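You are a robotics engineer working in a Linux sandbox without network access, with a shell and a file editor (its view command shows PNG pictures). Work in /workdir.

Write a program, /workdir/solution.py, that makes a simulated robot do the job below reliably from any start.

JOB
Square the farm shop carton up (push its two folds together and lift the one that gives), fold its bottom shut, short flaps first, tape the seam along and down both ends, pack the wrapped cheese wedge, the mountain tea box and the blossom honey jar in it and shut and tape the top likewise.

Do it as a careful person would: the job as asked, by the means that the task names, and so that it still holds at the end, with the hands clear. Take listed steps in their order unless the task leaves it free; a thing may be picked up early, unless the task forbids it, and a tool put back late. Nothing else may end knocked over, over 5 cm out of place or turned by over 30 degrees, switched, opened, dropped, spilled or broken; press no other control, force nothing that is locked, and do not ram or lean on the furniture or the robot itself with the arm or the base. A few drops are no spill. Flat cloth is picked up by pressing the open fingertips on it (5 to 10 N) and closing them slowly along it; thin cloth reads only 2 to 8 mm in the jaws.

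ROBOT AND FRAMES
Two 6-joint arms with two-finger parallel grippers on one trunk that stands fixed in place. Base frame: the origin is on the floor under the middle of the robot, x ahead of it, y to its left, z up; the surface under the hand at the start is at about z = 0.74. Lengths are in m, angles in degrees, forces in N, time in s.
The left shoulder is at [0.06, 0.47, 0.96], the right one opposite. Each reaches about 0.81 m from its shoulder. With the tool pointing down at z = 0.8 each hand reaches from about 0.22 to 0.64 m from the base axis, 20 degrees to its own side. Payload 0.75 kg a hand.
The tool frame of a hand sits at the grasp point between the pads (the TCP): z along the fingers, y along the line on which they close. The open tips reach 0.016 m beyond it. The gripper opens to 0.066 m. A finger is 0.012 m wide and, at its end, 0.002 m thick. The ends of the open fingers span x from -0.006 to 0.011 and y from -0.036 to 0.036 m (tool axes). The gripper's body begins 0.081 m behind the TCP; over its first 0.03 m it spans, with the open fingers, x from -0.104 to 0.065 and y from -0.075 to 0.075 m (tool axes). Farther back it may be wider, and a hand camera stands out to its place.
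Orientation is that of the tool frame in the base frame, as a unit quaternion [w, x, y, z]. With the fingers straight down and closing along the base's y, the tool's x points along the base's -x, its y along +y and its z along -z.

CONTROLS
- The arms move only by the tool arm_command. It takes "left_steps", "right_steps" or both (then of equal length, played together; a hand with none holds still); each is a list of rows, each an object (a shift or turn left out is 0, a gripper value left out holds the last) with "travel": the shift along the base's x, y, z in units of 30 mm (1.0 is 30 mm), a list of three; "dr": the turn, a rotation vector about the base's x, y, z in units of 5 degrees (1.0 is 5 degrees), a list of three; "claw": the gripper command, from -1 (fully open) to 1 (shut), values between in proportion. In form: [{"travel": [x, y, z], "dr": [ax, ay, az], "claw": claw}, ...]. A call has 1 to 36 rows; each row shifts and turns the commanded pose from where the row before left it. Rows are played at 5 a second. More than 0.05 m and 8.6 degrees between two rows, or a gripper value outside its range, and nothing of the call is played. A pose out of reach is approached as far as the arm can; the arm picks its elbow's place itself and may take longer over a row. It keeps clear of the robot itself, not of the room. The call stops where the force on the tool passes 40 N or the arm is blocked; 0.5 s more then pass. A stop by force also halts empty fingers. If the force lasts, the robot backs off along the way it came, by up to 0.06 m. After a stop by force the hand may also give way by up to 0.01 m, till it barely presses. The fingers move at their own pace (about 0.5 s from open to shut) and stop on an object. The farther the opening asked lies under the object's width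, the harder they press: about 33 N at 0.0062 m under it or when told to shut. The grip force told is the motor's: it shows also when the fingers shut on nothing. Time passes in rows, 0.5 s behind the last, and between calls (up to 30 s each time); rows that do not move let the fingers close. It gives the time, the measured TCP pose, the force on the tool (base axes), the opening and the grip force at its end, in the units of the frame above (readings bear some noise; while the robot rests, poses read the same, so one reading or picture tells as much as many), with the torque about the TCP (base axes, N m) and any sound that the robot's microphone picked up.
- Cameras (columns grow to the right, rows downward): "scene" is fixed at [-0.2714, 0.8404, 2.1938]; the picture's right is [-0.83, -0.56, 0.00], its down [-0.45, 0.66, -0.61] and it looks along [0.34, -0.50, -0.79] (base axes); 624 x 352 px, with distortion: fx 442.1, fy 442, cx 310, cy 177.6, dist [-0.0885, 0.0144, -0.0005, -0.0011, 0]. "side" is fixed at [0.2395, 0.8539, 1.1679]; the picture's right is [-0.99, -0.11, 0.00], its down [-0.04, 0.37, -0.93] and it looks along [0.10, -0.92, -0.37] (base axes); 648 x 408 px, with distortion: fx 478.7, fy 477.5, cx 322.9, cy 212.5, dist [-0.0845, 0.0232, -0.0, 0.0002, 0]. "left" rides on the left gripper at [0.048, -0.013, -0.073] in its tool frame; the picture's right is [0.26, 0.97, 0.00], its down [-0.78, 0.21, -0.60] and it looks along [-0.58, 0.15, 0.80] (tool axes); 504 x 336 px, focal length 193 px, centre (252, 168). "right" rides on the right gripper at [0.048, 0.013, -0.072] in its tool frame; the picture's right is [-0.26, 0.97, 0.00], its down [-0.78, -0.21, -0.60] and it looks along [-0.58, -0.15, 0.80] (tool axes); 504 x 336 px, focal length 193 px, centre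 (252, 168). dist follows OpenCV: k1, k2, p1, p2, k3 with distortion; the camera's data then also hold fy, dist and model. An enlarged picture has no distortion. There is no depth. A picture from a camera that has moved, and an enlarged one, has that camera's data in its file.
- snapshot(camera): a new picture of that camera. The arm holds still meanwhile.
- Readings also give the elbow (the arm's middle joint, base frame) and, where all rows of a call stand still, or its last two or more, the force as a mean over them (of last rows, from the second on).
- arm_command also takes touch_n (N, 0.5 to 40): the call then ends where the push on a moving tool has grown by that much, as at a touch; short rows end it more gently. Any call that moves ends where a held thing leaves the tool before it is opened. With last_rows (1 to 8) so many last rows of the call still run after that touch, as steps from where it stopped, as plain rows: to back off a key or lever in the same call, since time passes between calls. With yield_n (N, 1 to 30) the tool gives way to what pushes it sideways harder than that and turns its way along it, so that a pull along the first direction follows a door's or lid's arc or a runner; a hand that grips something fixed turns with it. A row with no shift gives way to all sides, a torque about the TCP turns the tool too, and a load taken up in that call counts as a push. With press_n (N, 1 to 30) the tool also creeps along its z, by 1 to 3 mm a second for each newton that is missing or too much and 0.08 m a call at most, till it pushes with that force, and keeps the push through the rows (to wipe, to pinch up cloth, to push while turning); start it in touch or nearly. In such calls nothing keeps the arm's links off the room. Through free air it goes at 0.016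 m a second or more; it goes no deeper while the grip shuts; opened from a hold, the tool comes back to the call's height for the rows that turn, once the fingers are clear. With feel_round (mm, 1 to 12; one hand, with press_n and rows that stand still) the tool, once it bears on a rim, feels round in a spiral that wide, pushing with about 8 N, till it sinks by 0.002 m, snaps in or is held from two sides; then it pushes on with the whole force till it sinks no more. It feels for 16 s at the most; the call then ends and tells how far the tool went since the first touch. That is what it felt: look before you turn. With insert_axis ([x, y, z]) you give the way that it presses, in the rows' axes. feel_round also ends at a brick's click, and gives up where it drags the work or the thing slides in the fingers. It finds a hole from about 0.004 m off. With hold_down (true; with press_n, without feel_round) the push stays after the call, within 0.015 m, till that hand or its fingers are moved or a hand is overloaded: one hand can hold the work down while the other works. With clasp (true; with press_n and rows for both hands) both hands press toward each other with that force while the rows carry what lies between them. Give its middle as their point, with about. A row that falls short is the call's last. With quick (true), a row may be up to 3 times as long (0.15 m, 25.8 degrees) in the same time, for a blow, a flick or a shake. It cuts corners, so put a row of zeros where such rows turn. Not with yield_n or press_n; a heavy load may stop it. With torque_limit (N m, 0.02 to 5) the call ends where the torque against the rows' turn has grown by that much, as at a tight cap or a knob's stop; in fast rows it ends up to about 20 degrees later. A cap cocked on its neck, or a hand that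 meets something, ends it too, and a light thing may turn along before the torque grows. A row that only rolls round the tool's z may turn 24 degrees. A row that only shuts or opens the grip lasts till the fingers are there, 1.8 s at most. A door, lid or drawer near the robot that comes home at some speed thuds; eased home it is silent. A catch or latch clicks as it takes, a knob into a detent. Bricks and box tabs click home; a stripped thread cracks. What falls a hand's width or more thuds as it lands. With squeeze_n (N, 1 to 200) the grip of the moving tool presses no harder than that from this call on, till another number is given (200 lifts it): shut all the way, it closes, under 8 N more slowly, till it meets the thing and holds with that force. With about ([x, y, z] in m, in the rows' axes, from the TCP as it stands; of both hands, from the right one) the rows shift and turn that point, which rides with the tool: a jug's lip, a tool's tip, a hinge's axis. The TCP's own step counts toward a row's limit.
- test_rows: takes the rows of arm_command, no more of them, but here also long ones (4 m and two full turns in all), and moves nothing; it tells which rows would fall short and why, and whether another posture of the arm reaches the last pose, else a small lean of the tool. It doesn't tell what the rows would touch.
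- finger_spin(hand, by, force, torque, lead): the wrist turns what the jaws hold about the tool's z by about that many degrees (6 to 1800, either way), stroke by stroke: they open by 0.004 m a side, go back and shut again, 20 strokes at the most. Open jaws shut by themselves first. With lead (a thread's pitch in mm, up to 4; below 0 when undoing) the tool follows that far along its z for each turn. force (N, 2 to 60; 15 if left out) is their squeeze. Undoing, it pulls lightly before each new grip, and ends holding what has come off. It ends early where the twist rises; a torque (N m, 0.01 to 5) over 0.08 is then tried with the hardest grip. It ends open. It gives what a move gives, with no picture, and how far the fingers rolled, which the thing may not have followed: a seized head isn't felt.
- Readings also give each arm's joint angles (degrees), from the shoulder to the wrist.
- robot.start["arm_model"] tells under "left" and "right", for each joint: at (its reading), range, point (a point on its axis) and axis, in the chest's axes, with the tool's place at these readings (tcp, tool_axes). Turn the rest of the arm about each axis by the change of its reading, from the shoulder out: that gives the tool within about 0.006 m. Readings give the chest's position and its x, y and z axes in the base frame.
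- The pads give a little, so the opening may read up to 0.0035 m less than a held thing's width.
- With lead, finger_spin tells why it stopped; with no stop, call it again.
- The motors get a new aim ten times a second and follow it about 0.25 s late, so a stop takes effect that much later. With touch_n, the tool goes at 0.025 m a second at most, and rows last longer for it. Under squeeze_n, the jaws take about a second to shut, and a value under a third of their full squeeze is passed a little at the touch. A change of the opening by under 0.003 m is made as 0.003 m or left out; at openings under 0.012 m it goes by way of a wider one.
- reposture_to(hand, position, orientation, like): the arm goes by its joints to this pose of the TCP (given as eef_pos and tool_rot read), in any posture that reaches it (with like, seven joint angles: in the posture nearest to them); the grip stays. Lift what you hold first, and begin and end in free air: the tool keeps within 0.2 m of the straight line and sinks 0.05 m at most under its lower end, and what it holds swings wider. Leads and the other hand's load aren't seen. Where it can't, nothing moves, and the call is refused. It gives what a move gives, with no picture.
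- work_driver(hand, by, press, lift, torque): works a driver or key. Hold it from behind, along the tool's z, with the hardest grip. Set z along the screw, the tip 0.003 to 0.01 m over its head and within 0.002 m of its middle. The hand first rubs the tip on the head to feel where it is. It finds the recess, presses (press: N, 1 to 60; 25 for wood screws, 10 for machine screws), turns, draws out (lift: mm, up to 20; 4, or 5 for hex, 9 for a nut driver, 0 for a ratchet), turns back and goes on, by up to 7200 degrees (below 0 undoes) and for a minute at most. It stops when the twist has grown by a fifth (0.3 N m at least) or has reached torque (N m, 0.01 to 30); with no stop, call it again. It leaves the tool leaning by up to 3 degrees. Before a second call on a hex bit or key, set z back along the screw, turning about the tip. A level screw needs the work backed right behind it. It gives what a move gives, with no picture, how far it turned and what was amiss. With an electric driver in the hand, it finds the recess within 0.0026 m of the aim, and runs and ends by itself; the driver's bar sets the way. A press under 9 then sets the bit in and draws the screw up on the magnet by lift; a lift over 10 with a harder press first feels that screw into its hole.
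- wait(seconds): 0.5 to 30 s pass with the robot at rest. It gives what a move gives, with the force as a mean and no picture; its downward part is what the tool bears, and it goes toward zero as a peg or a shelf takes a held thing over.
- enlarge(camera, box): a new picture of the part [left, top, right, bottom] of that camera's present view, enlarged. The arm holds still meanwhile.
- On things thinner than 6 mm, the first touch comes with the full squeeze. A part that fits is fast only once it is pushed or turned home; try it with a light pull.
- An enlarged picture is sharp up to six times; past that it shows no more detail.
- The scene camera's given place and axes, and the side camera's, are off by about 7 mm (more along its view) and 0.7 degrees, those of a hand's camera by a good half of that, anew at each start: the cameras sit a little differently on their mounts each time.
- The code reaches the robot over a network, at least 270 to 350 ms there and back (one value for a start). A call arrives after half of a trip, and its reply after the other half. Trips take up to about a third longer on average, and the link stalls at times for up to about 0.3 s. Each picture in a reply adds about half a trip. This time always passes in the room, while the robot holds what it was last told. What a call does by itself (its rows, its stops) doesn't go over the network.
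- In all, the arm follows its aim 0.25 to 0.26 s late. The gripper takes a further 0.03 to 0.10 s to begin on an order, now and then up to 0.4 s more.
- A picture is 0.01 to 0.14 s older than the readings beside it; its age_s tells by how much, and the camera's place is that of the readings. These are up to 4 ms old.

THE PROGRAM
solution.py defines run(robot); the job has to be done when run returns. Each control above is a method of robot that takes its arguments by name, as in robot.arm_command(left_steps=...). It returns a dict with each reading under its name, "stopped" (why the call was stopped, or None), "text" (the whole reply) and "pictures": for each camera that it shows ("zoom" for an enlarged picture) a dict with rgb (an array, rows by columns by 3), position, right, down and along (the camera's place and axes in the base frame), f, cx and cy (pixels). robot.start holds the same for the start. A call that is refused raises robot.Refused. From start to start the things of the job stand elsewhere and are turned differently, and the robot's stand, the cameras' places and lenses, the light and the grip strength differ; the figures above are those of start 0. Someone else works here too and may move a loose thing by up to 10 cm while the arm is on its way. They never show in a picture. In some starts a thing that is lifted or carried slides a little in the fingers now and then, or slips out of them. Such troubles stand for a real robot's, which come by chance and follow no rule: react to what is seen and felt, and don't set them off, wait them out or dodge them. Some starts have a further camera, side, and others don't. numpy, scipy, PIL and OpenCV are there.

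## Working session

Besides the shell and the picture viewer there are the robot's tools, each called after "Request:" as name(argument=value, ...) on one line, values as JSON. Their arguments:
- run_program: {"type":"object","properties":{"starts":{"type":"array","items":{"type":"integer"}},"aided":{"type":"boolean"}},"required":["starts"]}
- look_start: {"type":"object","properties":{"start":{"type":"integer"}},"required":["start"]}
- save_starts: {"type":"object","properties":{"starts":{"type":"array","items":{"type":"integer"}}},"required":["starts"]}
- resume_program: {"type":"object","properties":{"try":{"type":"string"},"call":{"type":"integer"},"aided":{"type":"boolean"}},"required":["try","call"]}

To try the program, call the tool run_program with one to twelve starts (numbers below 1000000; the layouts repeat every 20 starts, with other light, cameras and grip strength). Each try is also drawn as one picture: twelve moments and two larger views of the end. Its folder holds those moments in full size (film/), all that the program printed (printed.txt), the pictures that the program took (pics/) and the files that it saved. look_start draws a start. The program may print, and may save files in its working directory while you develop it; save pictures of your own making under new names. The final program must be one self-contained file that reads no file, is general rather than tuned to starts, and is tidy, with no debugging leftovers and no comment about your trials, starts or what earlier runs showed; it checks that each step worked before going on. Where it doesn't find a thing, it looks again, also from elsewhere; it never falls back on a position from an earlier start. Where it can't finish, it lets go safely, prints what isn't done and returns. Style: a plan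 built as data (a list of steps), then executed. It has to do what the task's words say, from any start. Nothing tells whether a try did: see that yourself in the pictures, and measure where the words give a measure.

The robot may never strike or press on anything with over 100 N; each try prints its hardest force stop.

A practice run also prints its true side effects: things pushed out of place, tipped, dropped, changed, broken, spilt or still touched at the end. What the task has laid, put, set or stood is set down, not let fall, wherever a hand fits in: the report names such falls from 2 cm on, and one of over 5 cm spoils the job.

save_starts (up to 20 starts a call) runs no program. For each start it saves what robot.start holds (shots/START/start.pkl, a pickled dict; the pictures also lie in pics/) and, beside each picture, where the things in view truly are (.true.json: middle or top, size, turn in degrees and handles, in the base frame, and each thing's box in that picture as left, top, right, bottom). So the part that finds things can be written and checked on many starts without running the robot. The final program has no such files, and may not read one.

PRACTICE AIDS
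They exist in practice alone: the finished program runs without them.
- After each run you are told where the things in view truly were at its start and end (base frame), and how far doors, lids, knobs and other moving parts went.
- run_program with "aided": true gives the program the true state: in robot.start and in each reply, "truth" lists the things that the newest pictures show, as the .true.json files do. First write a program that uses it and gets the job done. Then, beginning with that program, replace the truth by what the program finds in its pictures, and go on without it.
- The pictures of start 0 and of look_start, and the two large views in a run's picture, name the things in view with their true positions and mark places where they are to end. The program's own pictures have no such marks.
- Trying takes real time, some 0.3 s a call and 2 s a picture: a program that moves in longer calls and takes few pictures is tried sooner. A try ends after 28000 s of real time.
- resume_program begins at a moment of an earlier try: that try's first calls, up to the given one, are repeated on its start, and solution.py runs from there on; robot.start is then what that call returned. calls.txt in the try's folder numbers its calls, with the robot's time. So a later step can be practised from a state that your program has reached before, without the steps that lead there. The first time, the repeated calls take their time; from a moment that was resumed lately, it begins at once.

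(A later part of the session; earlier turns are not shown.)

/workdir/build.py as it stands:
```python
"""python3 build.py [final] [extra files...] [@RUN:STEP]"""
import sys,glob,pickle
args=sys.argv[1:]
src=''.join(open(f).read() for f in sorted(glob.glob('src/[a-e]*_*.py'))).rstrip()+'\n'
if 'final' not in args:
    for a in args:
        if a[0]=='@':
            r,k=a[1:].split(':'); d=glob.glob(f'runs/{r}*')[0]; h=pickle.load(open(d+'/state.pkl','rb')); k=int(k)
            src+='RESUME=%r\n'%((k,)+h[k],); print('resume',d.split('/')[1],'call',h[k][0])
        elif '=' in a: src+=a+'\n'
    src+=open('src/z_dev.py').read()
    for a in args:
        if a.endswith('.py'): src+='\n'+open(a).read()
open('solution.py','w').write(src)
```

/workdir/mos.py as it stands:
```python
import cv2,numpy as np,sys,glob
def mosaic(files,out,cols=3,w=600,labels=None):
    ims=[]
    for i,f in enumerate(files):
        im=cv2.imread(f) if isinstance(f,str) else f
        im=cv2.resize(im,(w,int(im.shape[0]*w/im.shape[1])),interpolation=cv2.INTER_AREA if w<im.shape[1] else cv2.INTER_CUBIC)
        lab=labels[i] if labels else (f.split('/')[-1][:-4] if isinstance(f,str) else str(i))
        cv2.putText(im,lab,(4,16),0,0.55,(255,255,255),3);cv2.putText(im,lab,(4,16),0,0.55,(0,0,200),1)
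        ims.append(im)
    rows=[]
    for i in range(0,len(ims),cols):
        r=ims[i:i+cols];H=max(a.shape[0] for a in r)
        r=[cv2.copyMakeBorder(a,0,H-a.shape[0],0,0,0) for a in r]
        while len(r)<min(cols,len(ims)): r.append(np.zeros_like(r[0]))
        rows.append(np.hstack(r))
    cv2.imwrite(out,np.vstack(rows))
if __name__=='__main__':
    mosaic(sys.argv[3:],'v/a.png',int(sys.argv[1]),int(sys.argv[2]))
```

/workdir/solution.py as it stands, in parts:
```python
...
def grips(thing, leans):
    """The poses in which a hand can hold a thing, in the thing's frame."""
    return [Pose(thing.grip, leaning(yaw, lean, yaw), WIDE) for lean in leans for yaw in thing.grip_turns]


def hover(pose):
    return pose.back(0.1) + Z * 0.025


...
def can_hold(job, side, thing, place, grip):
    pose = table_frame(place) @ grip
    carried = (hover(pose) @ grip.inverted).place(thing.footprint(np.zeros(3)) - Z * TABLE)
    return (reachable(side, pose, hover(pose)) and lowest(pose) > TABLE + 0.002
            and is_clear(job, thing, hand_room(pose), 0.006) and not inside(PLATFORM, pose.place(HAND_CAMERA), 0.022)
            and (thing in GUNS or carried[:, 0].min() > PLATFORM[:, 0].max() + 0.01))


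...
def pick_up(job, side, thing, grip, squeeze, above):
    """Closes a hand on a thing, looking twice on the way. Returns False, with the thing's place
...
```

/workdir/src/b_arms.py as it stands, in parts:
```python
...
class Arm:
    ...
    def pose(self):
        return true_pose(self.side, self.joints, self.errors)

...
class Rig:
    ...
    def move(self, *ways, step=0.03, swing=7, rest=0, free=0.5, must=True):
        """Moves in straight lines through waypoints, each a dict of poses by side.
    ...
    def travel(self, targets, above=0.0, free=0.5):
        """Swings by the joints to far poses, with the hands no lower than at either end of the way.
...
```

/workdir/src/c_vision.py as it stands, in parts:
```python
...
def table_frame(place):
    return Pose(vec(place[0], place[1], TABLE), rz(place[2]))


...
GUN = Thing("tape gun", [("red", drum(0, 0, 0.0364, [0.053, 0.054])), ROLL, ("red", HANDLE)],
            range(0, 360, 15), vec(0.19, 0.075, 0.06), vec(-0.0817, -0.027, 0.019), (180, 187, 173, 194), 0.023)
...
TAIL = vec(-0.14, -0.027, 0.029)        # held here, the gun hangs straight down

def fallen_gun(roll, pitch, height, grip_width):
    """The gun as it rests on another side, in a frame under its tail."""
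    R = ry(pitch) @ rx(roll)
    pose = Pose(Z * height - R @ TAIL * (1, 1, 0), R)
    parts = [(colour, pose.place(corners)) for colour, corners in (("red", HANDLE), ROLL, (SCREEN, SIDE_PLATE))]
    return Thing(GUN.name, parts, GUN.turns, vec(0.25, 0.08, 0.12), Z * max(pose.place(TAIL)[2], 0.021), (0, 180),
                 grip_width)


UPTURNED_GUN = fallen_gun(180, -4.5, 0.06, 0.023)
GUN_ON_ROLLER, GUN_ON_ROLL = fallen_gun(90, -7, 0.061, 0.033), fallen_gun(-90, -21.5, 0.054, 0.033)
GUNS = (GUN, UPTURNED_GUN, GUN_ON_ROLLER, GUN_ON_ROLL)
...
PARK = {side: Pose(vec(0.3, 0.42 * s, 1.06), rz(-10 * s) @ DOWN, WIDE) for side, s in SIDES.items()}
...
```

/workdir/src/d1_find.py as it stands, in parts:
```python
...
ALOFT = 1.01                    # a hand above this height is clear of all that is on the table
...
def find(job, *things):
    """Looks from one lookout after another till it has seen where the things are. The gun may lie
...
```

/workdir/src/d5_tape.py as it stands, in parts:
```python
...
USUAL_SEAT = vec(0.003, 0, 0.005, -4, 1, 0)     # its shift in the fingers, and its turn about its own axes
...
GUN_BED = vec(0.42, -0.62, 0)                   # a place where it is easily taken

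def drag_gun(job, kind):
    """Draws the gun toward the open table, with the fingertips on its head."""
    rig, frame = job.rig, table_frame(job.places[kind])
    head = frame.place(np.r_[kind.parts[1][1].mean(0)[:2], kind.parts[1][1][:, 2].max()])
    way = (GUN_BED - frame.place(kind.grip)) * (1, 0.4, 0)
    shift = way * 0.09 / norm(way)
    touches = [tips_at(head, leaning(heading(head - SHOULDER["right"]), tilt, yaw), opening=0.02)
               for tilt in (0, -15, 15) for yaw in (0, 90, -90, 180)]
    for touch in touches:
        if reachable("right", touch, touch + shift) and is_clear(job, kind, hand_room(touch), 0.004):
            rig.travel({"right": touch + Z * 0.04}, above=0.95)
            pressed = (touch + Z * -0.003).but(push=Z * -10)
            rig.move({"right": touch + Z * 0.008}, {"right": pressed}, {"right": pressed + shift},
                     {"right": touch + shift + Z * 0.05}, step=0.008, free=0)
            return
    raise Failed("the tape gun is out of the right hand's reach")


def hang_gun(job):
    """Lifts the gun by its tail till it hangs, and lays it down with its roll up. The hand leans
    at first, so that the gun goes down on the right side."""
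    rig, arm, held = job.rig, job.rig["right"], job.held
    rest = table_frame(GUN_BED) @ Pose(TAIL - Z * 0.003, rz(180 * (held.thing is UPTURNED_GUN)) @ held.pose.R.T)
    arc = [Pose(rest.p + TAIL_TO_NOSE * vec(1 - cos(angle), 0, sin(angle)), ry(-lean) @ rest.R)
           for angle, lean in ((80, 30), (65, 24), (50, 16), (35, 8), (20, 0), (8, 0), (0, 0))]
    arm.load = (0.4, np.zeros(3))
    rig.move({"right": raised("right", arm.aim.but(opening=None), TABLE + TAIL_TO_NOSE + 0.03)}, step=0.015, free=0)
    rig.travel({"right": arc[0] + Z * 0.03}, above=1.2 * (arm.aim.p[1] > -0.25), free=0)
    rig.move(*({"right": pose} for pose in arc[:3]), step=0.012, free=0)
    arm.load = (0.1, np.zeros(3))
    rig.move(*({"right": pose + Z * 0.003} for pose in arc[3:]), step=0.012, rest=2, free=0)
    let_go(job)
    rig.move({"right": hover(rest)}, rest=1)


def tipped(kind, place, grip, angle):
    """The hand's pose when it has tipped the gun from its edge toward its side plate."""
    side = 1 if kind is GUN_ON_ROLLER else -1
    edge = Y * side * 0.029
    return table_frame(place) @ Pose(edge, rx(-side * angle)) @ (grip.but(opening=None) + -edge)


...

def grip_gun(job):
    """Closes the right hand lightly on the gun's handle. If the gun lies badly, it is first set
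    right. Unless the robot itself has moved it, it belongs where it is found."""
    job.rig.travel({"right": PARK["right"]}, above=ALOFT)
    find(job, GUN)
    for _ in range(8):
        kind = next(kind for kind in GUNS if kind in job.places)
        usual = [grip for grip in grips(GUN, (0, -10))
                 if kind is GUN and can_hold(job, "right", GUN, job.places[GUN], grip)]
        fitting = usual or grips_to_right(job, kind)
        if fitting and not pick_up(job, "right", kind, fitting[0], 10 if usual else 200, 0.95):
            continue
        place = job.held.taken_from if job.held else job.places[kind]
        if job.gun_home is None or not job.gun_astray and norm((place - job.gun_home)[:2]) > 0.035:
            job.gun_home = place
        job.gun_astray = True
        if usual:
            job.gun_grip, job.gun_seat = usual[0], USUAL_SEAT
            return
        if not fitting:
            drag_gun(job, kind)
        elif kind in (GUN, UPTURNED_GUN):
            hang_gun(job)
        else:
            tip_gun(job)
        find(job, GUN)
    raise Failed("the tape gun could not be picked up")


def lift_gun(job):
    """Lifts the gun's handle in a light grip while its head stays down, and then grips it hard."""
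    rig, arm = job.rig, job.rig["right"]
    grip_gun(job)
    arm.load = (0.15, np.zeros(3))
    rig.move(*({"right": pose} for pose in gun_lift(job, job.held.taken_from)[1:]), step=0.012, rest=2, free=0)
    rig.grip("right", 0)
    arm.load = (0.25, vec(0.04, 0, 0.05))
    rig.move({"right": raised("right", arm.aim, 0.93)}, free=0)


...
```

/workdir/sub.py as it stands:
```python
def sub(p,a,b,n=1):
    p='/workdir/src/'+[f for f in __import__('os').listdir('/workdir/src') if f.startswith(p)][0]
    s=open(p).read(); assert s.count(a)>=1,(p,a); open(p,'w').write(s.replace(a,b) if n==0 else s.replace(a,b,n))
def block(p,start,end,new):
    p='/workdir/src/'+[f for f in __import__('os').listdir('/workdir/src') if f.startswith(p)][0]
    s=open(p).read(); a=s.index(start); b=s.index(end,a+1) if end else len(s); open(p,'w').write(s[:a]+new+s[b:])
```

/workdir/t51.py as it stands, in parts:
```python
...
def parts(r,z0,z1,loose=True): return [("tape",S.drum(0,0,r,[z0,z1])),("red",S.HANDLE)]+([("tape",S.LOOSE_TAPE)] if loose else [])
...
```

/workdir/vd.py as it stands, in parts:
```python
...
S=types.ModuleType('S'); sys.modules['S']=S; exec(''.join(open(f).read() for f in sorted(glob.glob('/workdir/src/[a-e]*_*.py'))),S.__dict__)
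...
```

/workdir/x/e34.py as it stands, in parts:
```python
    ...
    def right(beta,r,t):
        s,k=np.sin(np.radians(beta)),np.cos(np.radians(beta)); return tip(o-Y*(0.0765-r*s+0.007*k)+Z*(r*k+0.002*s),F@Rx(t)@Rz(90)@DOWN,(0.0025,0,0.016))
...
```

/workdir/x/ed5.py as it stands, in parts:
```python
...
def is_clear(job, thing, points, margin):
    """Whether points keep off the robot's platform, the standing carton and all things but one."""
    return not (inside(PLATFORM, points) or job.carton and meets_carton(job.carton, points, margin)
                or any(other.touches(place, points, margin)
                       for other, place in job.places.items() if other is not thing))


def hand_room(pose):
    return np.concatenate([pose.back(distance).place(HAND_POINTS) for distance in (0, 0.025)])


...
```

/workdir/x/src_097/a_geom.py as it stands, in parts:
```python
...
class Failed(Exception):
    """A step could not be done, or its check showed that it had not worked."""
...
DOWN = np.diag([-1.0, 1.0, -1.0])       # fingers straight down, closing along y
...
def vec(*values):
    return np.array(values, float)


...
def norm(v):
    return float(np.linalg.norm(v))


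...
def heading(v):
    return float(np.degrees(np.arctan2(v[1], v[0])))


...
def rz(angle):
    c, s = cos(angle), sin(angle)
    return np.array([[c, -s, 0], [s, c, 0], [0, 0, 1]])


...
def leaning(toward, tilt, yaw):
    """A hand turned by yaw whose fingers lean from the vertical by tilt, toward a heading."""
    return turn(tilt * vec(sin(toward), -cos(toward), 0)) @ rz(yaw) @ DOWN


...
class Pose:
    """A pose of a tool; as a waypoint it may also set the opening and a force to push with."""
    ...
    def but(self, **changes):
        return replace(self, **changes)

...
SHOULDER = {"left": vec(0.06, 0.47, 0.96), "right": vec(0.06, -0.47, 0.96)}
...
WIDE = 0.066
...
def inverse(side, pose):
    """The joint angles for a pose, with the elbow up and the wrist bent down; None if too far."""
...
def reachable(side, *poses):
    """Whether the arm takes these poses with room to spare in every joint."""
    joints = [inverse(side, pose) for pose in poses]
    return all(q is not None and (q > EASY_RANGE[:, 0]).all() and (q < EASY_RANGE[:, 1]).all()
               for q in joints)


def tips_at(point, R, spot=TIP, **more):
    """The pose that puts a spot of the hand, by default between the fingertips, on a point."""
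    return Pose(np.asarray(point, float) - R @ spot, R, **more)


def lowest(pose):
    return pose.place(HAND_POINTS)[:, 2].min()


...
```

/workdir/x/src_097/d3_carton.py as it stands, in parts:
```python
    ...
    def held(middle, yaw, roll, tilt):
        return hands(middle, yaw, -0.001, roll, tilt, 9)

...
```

```bash
cd /workdir; grep -v "^ c[0-9]* l" runs/100_start24/log.txt | grep -v "None true" | cut -c1-170 | tail -n +14 | head -90
```

```text
 c368 r [ 0.444 -0.681  0.909] e [-0.1  1.1 -4.5] [0.1 0.6 0.1] F [-11   5  -4] w 0.0198 q [-29  21  91  -1  70 150]
 c370 r [ 0.445 -0.681  0.937] e [ 0.3  1.6 -9.2] [0.6 1.2 0. ] F [  2   0 -11] M [-0.2  0.1  0. ] w 0.0195 q [-29  20  87  -1  75 150]
 c371 r [ 0.411 -0.538  0.948] e [ 1.1  1.  -2.2] [ 0.2 -0.1  0.3] F [-8  1 -6] M [-0.2 -0.5 -0. ] w 0.0195 q [-11   4 108   0  70  48]
   w 0.0198
   GUN c375 dropped ([0.398, -0.639, 0.789], 118.0, 90, [[0.442, -0.721, 0.772]])
 c381 r [ 0.415 -0.538  1.062] e [ 2.8 -0.7  3. ] [-0.1 -0.6 -0.2] F [ 0 -1 -5] w 0.0657 q [-11   0  90   0  90  48]
 c382 r [ 0.302 -0.421  1.064] e [ 1.7 -1.   3.9] [ 0.8 -0.2 -0.2] F [8 2 3] w 0.0657 q [ 11 -22 111   0  91   0]
 c383 r [ 0.332 -0.19   1.158] e [ 2.  -0.5  2.4] [0.4 1.  0.2] F [-7 -5 -7] w 0.0657 q [ 40  -1  74  12  95 -19]
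   TRUE c385 [0.361 0.004 0.866] hd -18.2 Zz -1.00 th 92 bbf=90 fbf=90 lbf=96 rbf=93
   carton [  0.36    0.006 -17.798  87.135  68.932  82.284  61.27   77.694] support [0.86]
 c386 r [ 0.275 -0.455  1.077] e [2.2 0.8 1.6] [ 0.3 -1.2  0.2] F [5 2 2] w 0.0657 q [ 16 -30 116 -14  92  17]
   search c387 tape gun [  0.463  -0.752 -69.226] true ([0.398, -0.639, 0.789], 118.0, 90)
   search c387 tape gun [  0.458  -0.748 -71.768] true ([0.398, -0.639, 0.789], 118.0, 90)
 c388 r [ 0.409 -0.659  1.04 ] e [-1.2 -0.5  0.3] [-0.3 -0.4  0.1] F [-8  4 -2] w 0.0657 q [-22   4  90 -14  83  11]
   search c389 tape gun [  0.447  -0.723 118.516] true ([0.398, -0.639, 0.789], 118.0, 90)
   search c389 tape gun [  0.449  -0.728 118.098] true ([0.398, -0.639, 0.789], 118.0, 90)
 c390 r [ 0.301 -0.421  1.062] e [ 1.4 -1.4  1.5] [ 0.6  0.1 -0.3] F [8 1 2] w 0.0657 q [ 11 -21 111   0  91   1]
 c391 r [ 0.274 -0.457  1.077] e [ 0.7 -0.4  0.8] [ 0.2 -0.2  0.1] F [6 1 4] w 0.0657 q [ 16 -30 116 -14  92  16]
   search c392 tape gun [  0.464  -0.752 -67.372] true ([0.398, -0.639, 0.789], 118.0, 90)
   search c392 tape gun [  0.459  -0.748 -71.749] true ([0.398, -0.639, 0.789], 118.0, 90)
 c393 r [ 0.411 -0.658  1.038] e [-0.5  0.4 -1.5] [-0.5 -0.2  0.2] F [-6  4 -2] w 0.0657 q [-22   4  90 -14  83  11]
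   search c394 tape gun [  0.446  -0.723 118.705] true ([0.398, -0.639, 0.789], 118.0, 90)
   search c394 tape gun [  0.449  -0.728 118.059] true ([0.398, -0.639, 0.789], 118.0, 90)
 c395 r [ 0.384 -0.603  0.903] e [-2.2  1.4 -0.3] [ 0.2  0.  -0.3] F [ 1 -1  5] w 0.0204 q [-22   6 114   0  61 -23]
 c396 r [ 0.336 -0.529  0.915] e [0.7 0.9 1.6] [ 0.2  0.2 -0.4] F [-1  0 -6] w 0.0204 q [-12  -7 127   0  61 -12]
 c397 r [ 0.275 -0.457  1.077] e [ 1.4 -1.3  1.2] [-0.  -0.3  0. ] F [6 0 2] w 0.066 q [ 16 -30 116 -14  92  16]
   search c398 tape gun [  0.468  -0.749 -65.255] true ([0.398, -0.637, 0.789], 121.0, 90)
   search c398 tape gun [  0.455  -0.724 120.426] true ([0.398, -0.637, 0.789], 121.0, 90)
 c399 r [ 0.415 -0.619  1.037] e [ 1.9 -0.4 -0.4] [0.1 0.3 0.1] F [-9  3 -2] w 0.066 q [-12   4  92 -22  85  -7]
   search c400 tape gun [  0.45   -0.719 119.747] true ([0.398, -0.637, 0.789], 121.0, 90)
   search c400 tape gun [  0.454  -0.725 120.635] true ([0.398, -0.637, 0.789], 121.0, 90)
 c401 r [ 0.384 -0.603  0.902] e [-1.5  0.8 -1.1] [ 0.4  0.2 -0.4] F [ 1 -1  4] w 0.0198 q [-23   6 114   0  61 -23]
 c402 r [ 0.328 -0.535  0.915] e [ 0.1 -0.2  1.6] [-0.2 -0.  -0.2] F [ 0  0 -5] w 0.0198 q [-14  -8 128  -1  61 -14]
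 c403 r [ 0.274 -0.459  1.077] e [ 0.5 -2.3  1.2] [-0.1  0.1  0.1] F [6 1 3] w 0.0657 q [ 15 -30 116 -14  93  16]
   search c404 tape gun [  0.475  -0.745 -64.452] true ([0.401, -0.636, 0.789], 123.0, 90)
   search c404 tape gun [  0.47   -0.742 -69.553] true ([0.401, -0.636, 0.789], 123.0, 90)
 c405 r [ 0.418 -0.647  1.039] e [-0.3  1.1 -0.5] [-0.5 -0.3  0.3] F [-7  4 -3] w 0.0657 q [-20   5  89 -14  83  13]
   search c406 tape gun [  0.457  -0.716 122.771] true ([0.401, -0.636, 0.789], 123.0, 90)
   search c406 tape gun [  0.46   -0.72  122.745] true ([0.401, -0.636, 0.789], 123.0, 90)
 c407 r [ 0.385 -0.603  0.904] e [-1.3 -0.5  0.6] [ 0.3  0.2 -0.4] F [ 0 -2  3] w 0.0198 q [-22   6 113   0  62 -22]
 c408 r [ 0.323 -0.537  0.913] e [ 0.3  2.2 -0.5] [ 0.3 -0.1 -0.4] F [ 0 -1 -6] w 0.0198 q [-14  -9 129   0  60 -15]
 c409 r [ 0.274 -0.458  1.076] e [ 0.5 -2.   0. ] [-0.   0.1 -0.1] F [7 1 3] w 0.066 q [ 15 -30 116 -14  93  16]
 c411 r [ 0.279 -0.56   1.072] e [-0.3  0.6 -1.4] [-0.   0.2 -0.1] F [-5  1 -3] w 0.066 q [ -4 -24 114 -22  93  -2]
 c413 r [ 0.415 -0.485  1.075] e [ 1.6  1.5 -1.1] [0.1 0.1 0.1] F [-8 -2 -4] w 0.066 q [  5  -4  93 -13  87   6]
 c415 r [ 0.304 -0.546  1.068] e [-0.  -0.1  2.3] [-0.1 -0.1  0.3] F [8 1 2] w 0.066 q [ 10 -24 119 -37  88  17]
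 c417 r [ 0.243 -0.459  1.097] e [ 0.4 -0.7  1. ] [-0.  -0.3 -0.7] F [ 0  0 -5] w 0.066 q [ -1 -27 110   4 107   0]
   search c418 tape gun [  0.472  -0.671 -48.872] true ([0.376, -0.588, 0.817], 131.0, 90)
 c419 r [ 0.38  -0.615  1.039] e [ 0.2  0.4 -0.9] [0.2 0.3 0.2] F [-7  3 -2] w 0.066 q [-19  -7 103 -11  76 -16]
 c421 r [ 0.317 -0.353  1.074] e [ 0.2  1.7 -0.5] [-0.1  0.7 -0. ] F [7 2 3] w 0.066 q [ 23 -20 108   1  84  -7]
 c423 r [ 0.286 -0.383  1.057] e [ 0.3 -0.6 -1. ] [-0.3  0.3 -0.5] F [1 0 3] w 0.066 q [  1 -14 111  24 100  -2]
 c425 r [ 0.333 -0.293  1.068] e [ 1.  -1.6  0.2] [0.2 0.4 0.4] F [5 3 4] w 0.066 q [ 34 -23 115  -2  63   3]
FAILED c426 not found: the tape gun ['check_gun:1903', 'lift_gun:1801', 'grip_gun:1794', 'find:921']
   GUN c427 end ([0.376, -0.588, 0.817], 131.0, 90, [[0.426, -0.646, 0.873]])
```

```bash
cd /workdir; ls runs | tail -3; python3 mos.py 2 700 runs/100_start24/z*_gun.png; cat > t62.py <<'E'
from vd import *
import types
job=types.SimpleNamespace(places={},carton=None)
for kind in (S.GUN_ON_ROLL,S.GUN_ON_ROLLER):
  place=S.vec(.449,-.728,118); job.places={kind:place}
  for yaw in (0,180):
    g=S.Pose(kind.grip,S.rz(yaw)@S.DOWN,S.WIDE); e=S.tipped(kind,place,g,45); p=S.table_frame(place)@g
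    print(yaw,kind.grip,'hold',S.can_hold(job,'right',kind,place,g),S.reachable('right',p),S.reachable('right',S.hover(p)),round(S.lowest(p),3),'end',e.p,S.inverse('right',e),S.reachable('right',e),S.reachable('right',S.hover(e)))
E
python3 t62.py; grep -n "^def reachable" -A12 src/a_geom.py
```

```text
098_start24
099_start24
100_start24
0 [0.    0.    0.028] hold True True True 0.752 end [ 0.474 -0.715  0.78 ] [ -18.336   62.678   51.603  -31.18    98.873 -131.867] True False
180 [0.    0.    0.028] hold True True True 0.752 end [ 0.474 -0.715  0.78 ] [-18.336  62.678  51.603 -31.18   98.873  48.133] True False
0 [0.    0.    0.021] hold True True True 0.745 end [ 0.428 -0.739  0.775] [-53.985  38.789 104.322  63.73   51.338 139.574] True True
180 [0.    0.    0.021] hold True True True 0.745 end [ 0.428 -0.739  0.775] [-53.985  38.789 104.322  63.73   51.338 -40.426] True True
187:def reachable(side, *poses):
188-    """Whether the arm takes these poses with room to spare in every joint."""
189-    joints = [inverse(side, pose) for pose in poses]
190-    return all(q is not None and (q > EASY_RANGE[:, 0]).all() and (q < EASY_RANGE[:, 1]).all()
191-               for q in joints)
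192-
193-
194-def tips_at(point, R, spot=TIP, **more):
195-    """The pose that puts a spot of the hand, by default between the fingertips, on a point."""
196-    return Pose(np.asarray(point, float) - R @ spot, R, **more)
197-
198-
199-def lowest(pose):
```

View /workdir/v/a.png

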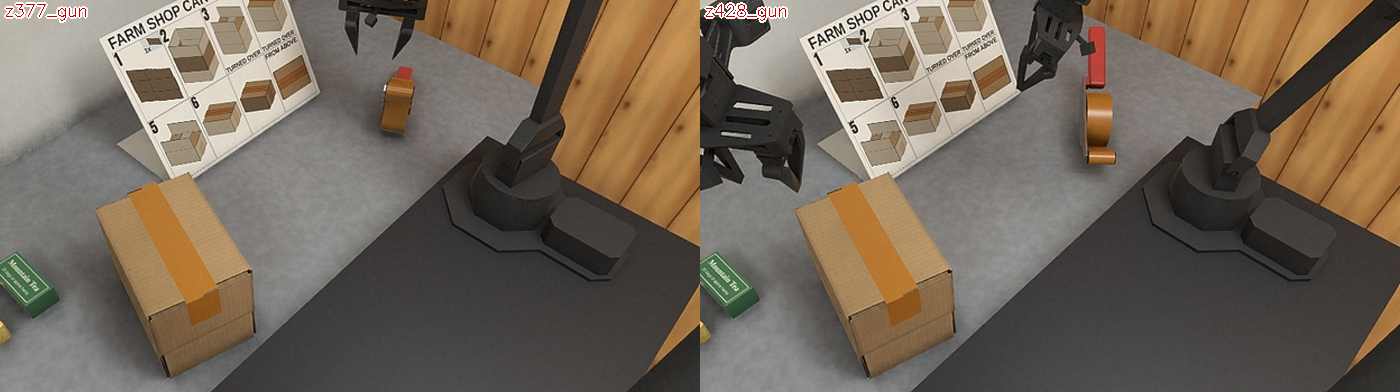

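```bash
cd /workdir; cat > x/e61.py <<'E'
from sub import *
block('d5', 'def drag_gun', 'def hang_gun', '''def shove_gun(job, kind):
    """With the fingertips, tips a gun that stands on edge onto its side plate, or draws one that
    lies flat toward the open table."""
    rig, frame = job.rig, table_frame(job.places[kind])
    head, plate = kind.parts[1][1], kind.parts[-1][1]
    spot = np.r_[head.mean(0)[:2], head[:, 2].max()]
    if kind in (GUN_ON_ROLLER, GUN_ON_ROLL):
        way = Y * np.sign(plate[0, 1])
        spot, way, push = spot - 0.05 * way - Z * 0.015, frame.R @ way, 0
    else:
        way, push = (GUN_BED - frame.place(kind.grip)) * (1, 0.4, 0), 10
    spot, shift = frame.place(spot), way * 0.09 / norm(way)
    for tilt, yaw in itertools.product((0, -15, 15), (0, 90, -90, 180)):
        touch = tips_at(spot, leaning(heading(spot - SHOULDER["right"]), tilt, yaw), opening=0.02)
        if reachable("right", touch, touch + shift) and is_clear(job, kind, hand_room(touch), 0.004):
            rig.travel({"right": touch + Z * 0.05}, above=0.95)
            pressed = (touch + Z * -0.003).but(push=Z * -push)
            rig.move({"right": touch + Z * 0.008}, {"right": pressed}, {"right": pressed + shift},
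                     {"right": touch + shift + Z * 0.06}, step=0.008, free=0)
            return
    raise Failed("the tape gun is out of the right hand's reach")


''')
block('d5', 'def tipped', 'def lift_gun', '''def grip_gun(job):
    """Closes the right hand lightly on the gun's handle. If the gun lies badly, it is first set
    right. Unless the robot itself has moved it, it belongs where it is found."""
    job.rig.travel({"right": PARK["right"]}, above=ALOFT)
    find(job, GUN)
    for _ in range(8):
        kind = next(kind for kind in GUNS if kind in job.places)
        usual = grips(GUN, (0, -10)) if kind is GUN else []
        by_tail = [Pose(TAIL - Z * 0.008 if kind is GUN else kind.grip, rz(yaw) @ DOWN, WIDE)
                   for yaw in (0, 180) if kind in (GUN, UPTURNED_GUN)]
        grip = next((grip for grip in usual + by_tail if can_hold(job, "right", kind, job.places[kind], grip)), None)
        as_usual = any(grip is other for other in usual)
        if grip and not pick_up(job, "right", kind, grip, 10 if as_usual else 200, 0.95):
            continue
        place = job.held.taken_from if job.held else job.places[kind]
        if job.gun_home is None or not job.gun_astray and norm((place - job.gun_home)[:2]) > 0.035:
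            job.gun_home = place
        job.gun_astray = True
        if as_usual:
            job.gun_grip, job.gun_seat = grip, USUAL_SEAT
            return
        if grip:
            hang_gun(job)
        else:
            shove_gun(job, kind)
        find(job, GUN)
    raise Failed("the tape gun could not be picked up")


''')
sub('c','def fallen_gun(roll, pitch, height, grip_width):','def fallen_gun(roll, pitch, height):')
sub('c','''vec(0.25, 0.08, 0.12), Z * max(pose.place(TAIL)[2], 0.021), (0, 180),
                 grip_width)''','''vec(0.25, 0.08, 0.12), Z * 0.021, (0, 180), GUN.grip_width)''')
sub('c','''UPTURNED_GUN = fallen_gun(180, -4.5, 0.06, 0.023)
GUN_ON_ROLLER, GUN_ON_ROLL = fallen_gun(90, -7, 0.061, 0.033), fallen_gun(-90, -21.5, 0.054, 0.033)''','''UPTURNED_GUN = fallen_gun(180, -4.5, 0.06)
GUN_ON_ROLLER, GUN_ON_ROLL = fallen_gun(90, -7, 0.061), fallen_gun(-90, -21.5, 0.054)''')
E
PYTHONPATH=. python3 x/e61.py; python3 - <<'E'
from vd import *
for k in S.GUNS[1:]: print(k.parts[1][1].mean(0),k.parts[1][1][:,2].max(),k.parts[-1][1][0])
E
python3 build.py "POINTS=(120,240,0,.5,1)" x/p2.py @097_start24:13
```

```text
[ 0.14  -0.027  0.031] 0.06023343001522554 [0.066 0.015 0.054]
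[0.136 0.    0.061] 0.11439898295830311 [0.069 0.029 0.011]
[0.14  0.    0.054] 0.1074541658354004 [ 0.058 -0.029  0.067]
resume 097_start24 call 354
```

Request:
resume_program(try="097_start24", call=354, aided=true)

```text
start 24: the program ran to its end; ended at 1089 s after 70 calls; force stops 1, the hardest at 40 N; side effects: parcel gun is still touched; picture: runs/101_start24/film.png
truly, at the start (base frame, m): farm shop carton middle [0.299, -0.181, 0.742], turned -84.0 degrees; wrapped cheese wedge middle [0.395, 0.15, 0.76], turned 57.0 degrees; farm shop carton inside top [0.254, -0.186, 0.818], turned -84.0 degrees; mountain tea box middle [0.557, -0.071, 0.76], turned -159.0 degrees; blossom honey jar middle [0.281, 0.179, 0.771], turned -70.0 degrees; farm shop carton back wall middle [0.316, -0.33, 0.751], turned to 178.0 degrees (shut 90.0, open 0.0); farm shop carton back top flap middle [0.404, -0.32, 0.751], turned to 0.0 degrees (shut 90.0, open 0.0); farm shop carton left top flap middle [0.379, -0.137, 0.748], turned to 0.0 degrees (shut 90.0, open 0.0); farm shop carton front top flap middle [0.387, -0.171, 0.742], turned to 0.0 degrees (shut 90.0, open 0.0); farm shop carton back bottom flap middle [0.227, -0.34, 0.751], turned to 0.0 degrees (shut 90.0, open 0.0); farm shop carton left wall middle [0.295, -0.146, 0.748], turned to 2.0 degrees (shut 90.0, open 0.0); farm shop carton front bottom flap middle [0.21, -0.191, 0.742], turned to 0.0 degrees (shut 90.0, open 0.0); farm shop carton left bottom flap middle [0.21, -0.156, 0.748], turned to 0.0 degrees (shut 90.0, open 0.0); leaflet middle [0.664, -0.371, 0.873], turned -91.0 degrees
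truly, at the end (base frame, m): farm shop carton middle [0.339, -0.07, 0.866], turned -18.0 degrees; wrapped cheese wedge middle [0.578, 0.259, 0.76], turned -1.0 degrees; farm shop carton inside top [0.363, 0.003, 0.911], turned -18.0 degrees; mountain tea box middle [0.577, 0.167, 0.76], turned 180.0 degrees; blossom honey jar middle [0.252, 0.22, 0.771], turned -71.0 degrees; red tape gun middle [0.388, -0.635, 0.773], turned 0.0 degrees; farm shop carton back bottom flap middle [0.37, 0.041, 0.917], turned to 90.5 degrees (shut 90.0, open 0.0); farm shop carton left bottom flap middle [0.291, 0.028, 0.909], turned to 95.9 degrees (shut 90.0, open 0.0); farm shop carton front bottom flap middle [0.351, -0.034, 0.917], turned to 90.3 degrees (shut 90.0, open 0.0); farm shop carton back wall middle [0.382, 0.078, 0.866], turned to 88.2 degrees (shut 90.0, open 0.0); farm shop carton right bottom flap middle [0.43, -0.02, 0.911], turned to 92.7 degrees (shut 90.0, open 0.0); farm shop carton left wall middle [0.255, 0.039, 0.866], turned to 91.8 degrees (shut 90.0, open 0.0); farm shop carton right wall middle [0.467, -0.031, 0.866], turned to 91.8 degrees (shut 90.0, open 0.0); farm shop carton back top flap middle [0.382, 0.077, 0.778], turned to 1.4 degrees (shut 90.0, open 0.0); farm shop carton left top flap middle [0.255, 0.039, 0.782], turned to -0.0 degrees (shut 90.0, open 0.0); farm shop carton front top flap middle [0.339, -0.07, 0.778], turned to -0.9 degrees (shut 90.0, open 0.0)
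truly, parts that move: farm shop carton back wall turns from 90 (shut) to 0 (open) degrees: 178 at the start, 45 to 178 on the way, 88.2 at the end; farm shop carton back top flap turns from 90 (shut) to 0 (open) degrees: 0 at the start, -1.4 to 1.4 on the way, 1.4 at the end; farm shop carton left top flap turns from 90 (shut) to 0 (open) degrees: 0 at the start, 0 to 0 on the way, -0 at the end; farm shop carton front top flap turns from 90 (shut) to 0 (open) degrees: 0 at the start, -0.9 to 2.8 on the way, -0.9 at the end; farm shop carton back bottom flap turns from 90 (shut) to 0 (open) degrees: 0 at the start, 0 to 90.5 on the way, 90.5 at the end; farm shop carton left wall turns from 90 (shut) to 0 (open) degrees: 2 at the start, 2 to 135 on the way, 91.8 at the end; farm shop carton front bottom flap turns from 90 (shut) to 0 (open) degrees: 0 at the start, -0.4 to 90.4 on the way, 90.3 at the end; farm shop carton left bottom flap turns from 90 (shut) to 0 (open) degrees: 0 at the start, 0 to 157.6 on the way, 95.9 at the end
calls 424
```

```bash
cd /workdir; grep -v "^ c[0-9]* l" runs/101_start24/log.txt | grep "GUN\|FAIL\|###\|TEXT\|Error" | cut -c1-170 | head -40
```

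```text
#### drop at 120
   GUN c388 dropped ([0.29, -0.7, 0.767], 106.0, 175, [[0.299, -0.794, 0.761]])
   c422 TEXT stopped in row 22 (right hand): the force on the tool passed its limit at 40 N (the readings are from after the stop); the commanded pose is now the measured
FAILED c422 an arm was stopped on its way ['check_gun:1880', 'lift_gun:1778', 'grip_gun:1768', 'hang_gun:1741']
   GUN c423 end ([0.388, -0.635, 0.773], 0.0, 6, [[0.295, -0.653, 0.763]])
```

```bash
cd /workdir; grep -v "^ c[0-9]* l" runs/101_start24/log.txt | grep -v "None true" | cut -c1-150 | tail -22; python3 mos.py 2 700 runs/101_start24/z*_gun.png
```

```text
   search c400 tape gun [  0.293  -0.807 104.625] true ([0.282, -0.705, 0.768], 105.0, 174)
 c401 r [ 0.31  -0.694  1.037] e [ 0.8  0.7 -0. ] [-0.1 -0.5  0.3] F [-6  4 -3] w 0.0657 q [-30  -3 101 -22  87   5]
   search c402 tape gun [  0.293  -0.81  104.828] true ([0.28, -0.706, 0.768], 105.0, 174)
 c403 r [ 0.298 -0.419  1.061] e [-2.   1.4  0.6] [ 0.5  0.4 -0.2] F [6 1 2] w 0.0657 q [ 12 -22 112   0  91   1]
 c404 r [ 0.274 -0.457  1.076] e [ 0.5 -0.8  0.3] [-0.  -0.3  0.2] F [7 0 3] w 0.0657 q [ 16 -30 116 -14  92  16]
 c406 r [ 0.28  -0.561  1.073] e [ 0.4 -0.3 -1.2] [ 0.1  0.4 -0.1] F [-4  0 -5] w 0.0657 q [ -5 -23 114 -22  93  -2]
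   search c407 tape gun [  0.289  -0.813 103.955] true ([0.278, -0.708, 0.767], 104.0, 176)
 c408 r [ 0.306 -0.703  1.037] e [ 0.7 -2.1 -1. ] [-0.2 -0.2  0.1] F [-7  4 -2] w 0.0657 q [-31  -3 100 -22  87   4]
   search c409 tape gun [  0.288  -0.813 104.046] true ([0.276, -0.709, 0.767], 104.0, 175)
 c411 r [ 0.286 -0.811  0.887] e [-2.1  2.8  0.8] [ 0.3  1.5 -0.1] F [ 1 -2  4] w 0.0657 q [ -56   18  100   -2   64 -160]
   search c412 tape gun [  0.285  -0.812 103.682] true ([0.274, -0.711, 0.767], 103.0, 176)
 c413 r [ 0.284 -0.81   0.821] e [-0.4  1.5 -0.4] [ 0.2  0.8 -0.1] F [ 1 -1  4] w 0.0657 q [ -56   24  105   -1   52 -160]
   search c414 tape gun [  0.281  -0.813 103.301] true ([0.272, -0.712, 0.767], 103.0, 175)
 c415 r [ 0.282 -0.812  0.792] e [1.1 0.8 1. ] [ 0.   0.7 -0. ] F [ 2 -2  4] w 0.0657 q [ -57   28  106   -1   48 -160]
 c416 r [ 0.281 -0.812  0.761] e [ 0.4  0.9 -0.2] [0.2 0.3 0.1] F [ 1 -1  3] w 0.0657 q [ -57   32  106   -1   43 -160]
 c418 r [ 0.283 -0.815  1.038] e [ 1.5 -2.4 -4.9] [0.3 0.3 0.2] F [ 1 -2 -9] M [-0.5 -0.1 -0. ] w 0.0216 q [ -57   10   81   -1   90 -161]
 c420 r [ 0.494 -0.649  1.043] e [ 1.4 -1.8 -6.1] [-1.8  0.3 -0.2] F [12 -7 -1] M [-0.   0.4  0.1] w 0.0216 q [-27   4  94  14  57 147]
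 c421 r [ 0.375 -0.652  0.977] e [ 3.5 -4.5 14.1] [-3.3 -2.3  0. ] F [ 1  0 11] M [-0.6 -0.7 -0.1] w 0.0228 q [-34  -7 116   9  55 141]
   c422 TEXT stopped in row 22 (right hand): the force on the tool passed its limit at 40 N (the readings are from after the stop); the commanded pose
 c422 r [ 0.281 -0.651  0.78 ] e [0. 0. 0.] [0. 0. 0.] F [-3  2  3] w 0.0219 q [-38  13 136  -4  29 144]
FAILED c422 an arm was stopped on its way ['check_gun:1880', 'lift_gun:1778', 'grip_gun:1768', 'hang_gun:1741']
   GUN c423 end ([0.388, -0.635, 0.773], 0.0, 6, [[0.295, -0.653, 0.763]])
```

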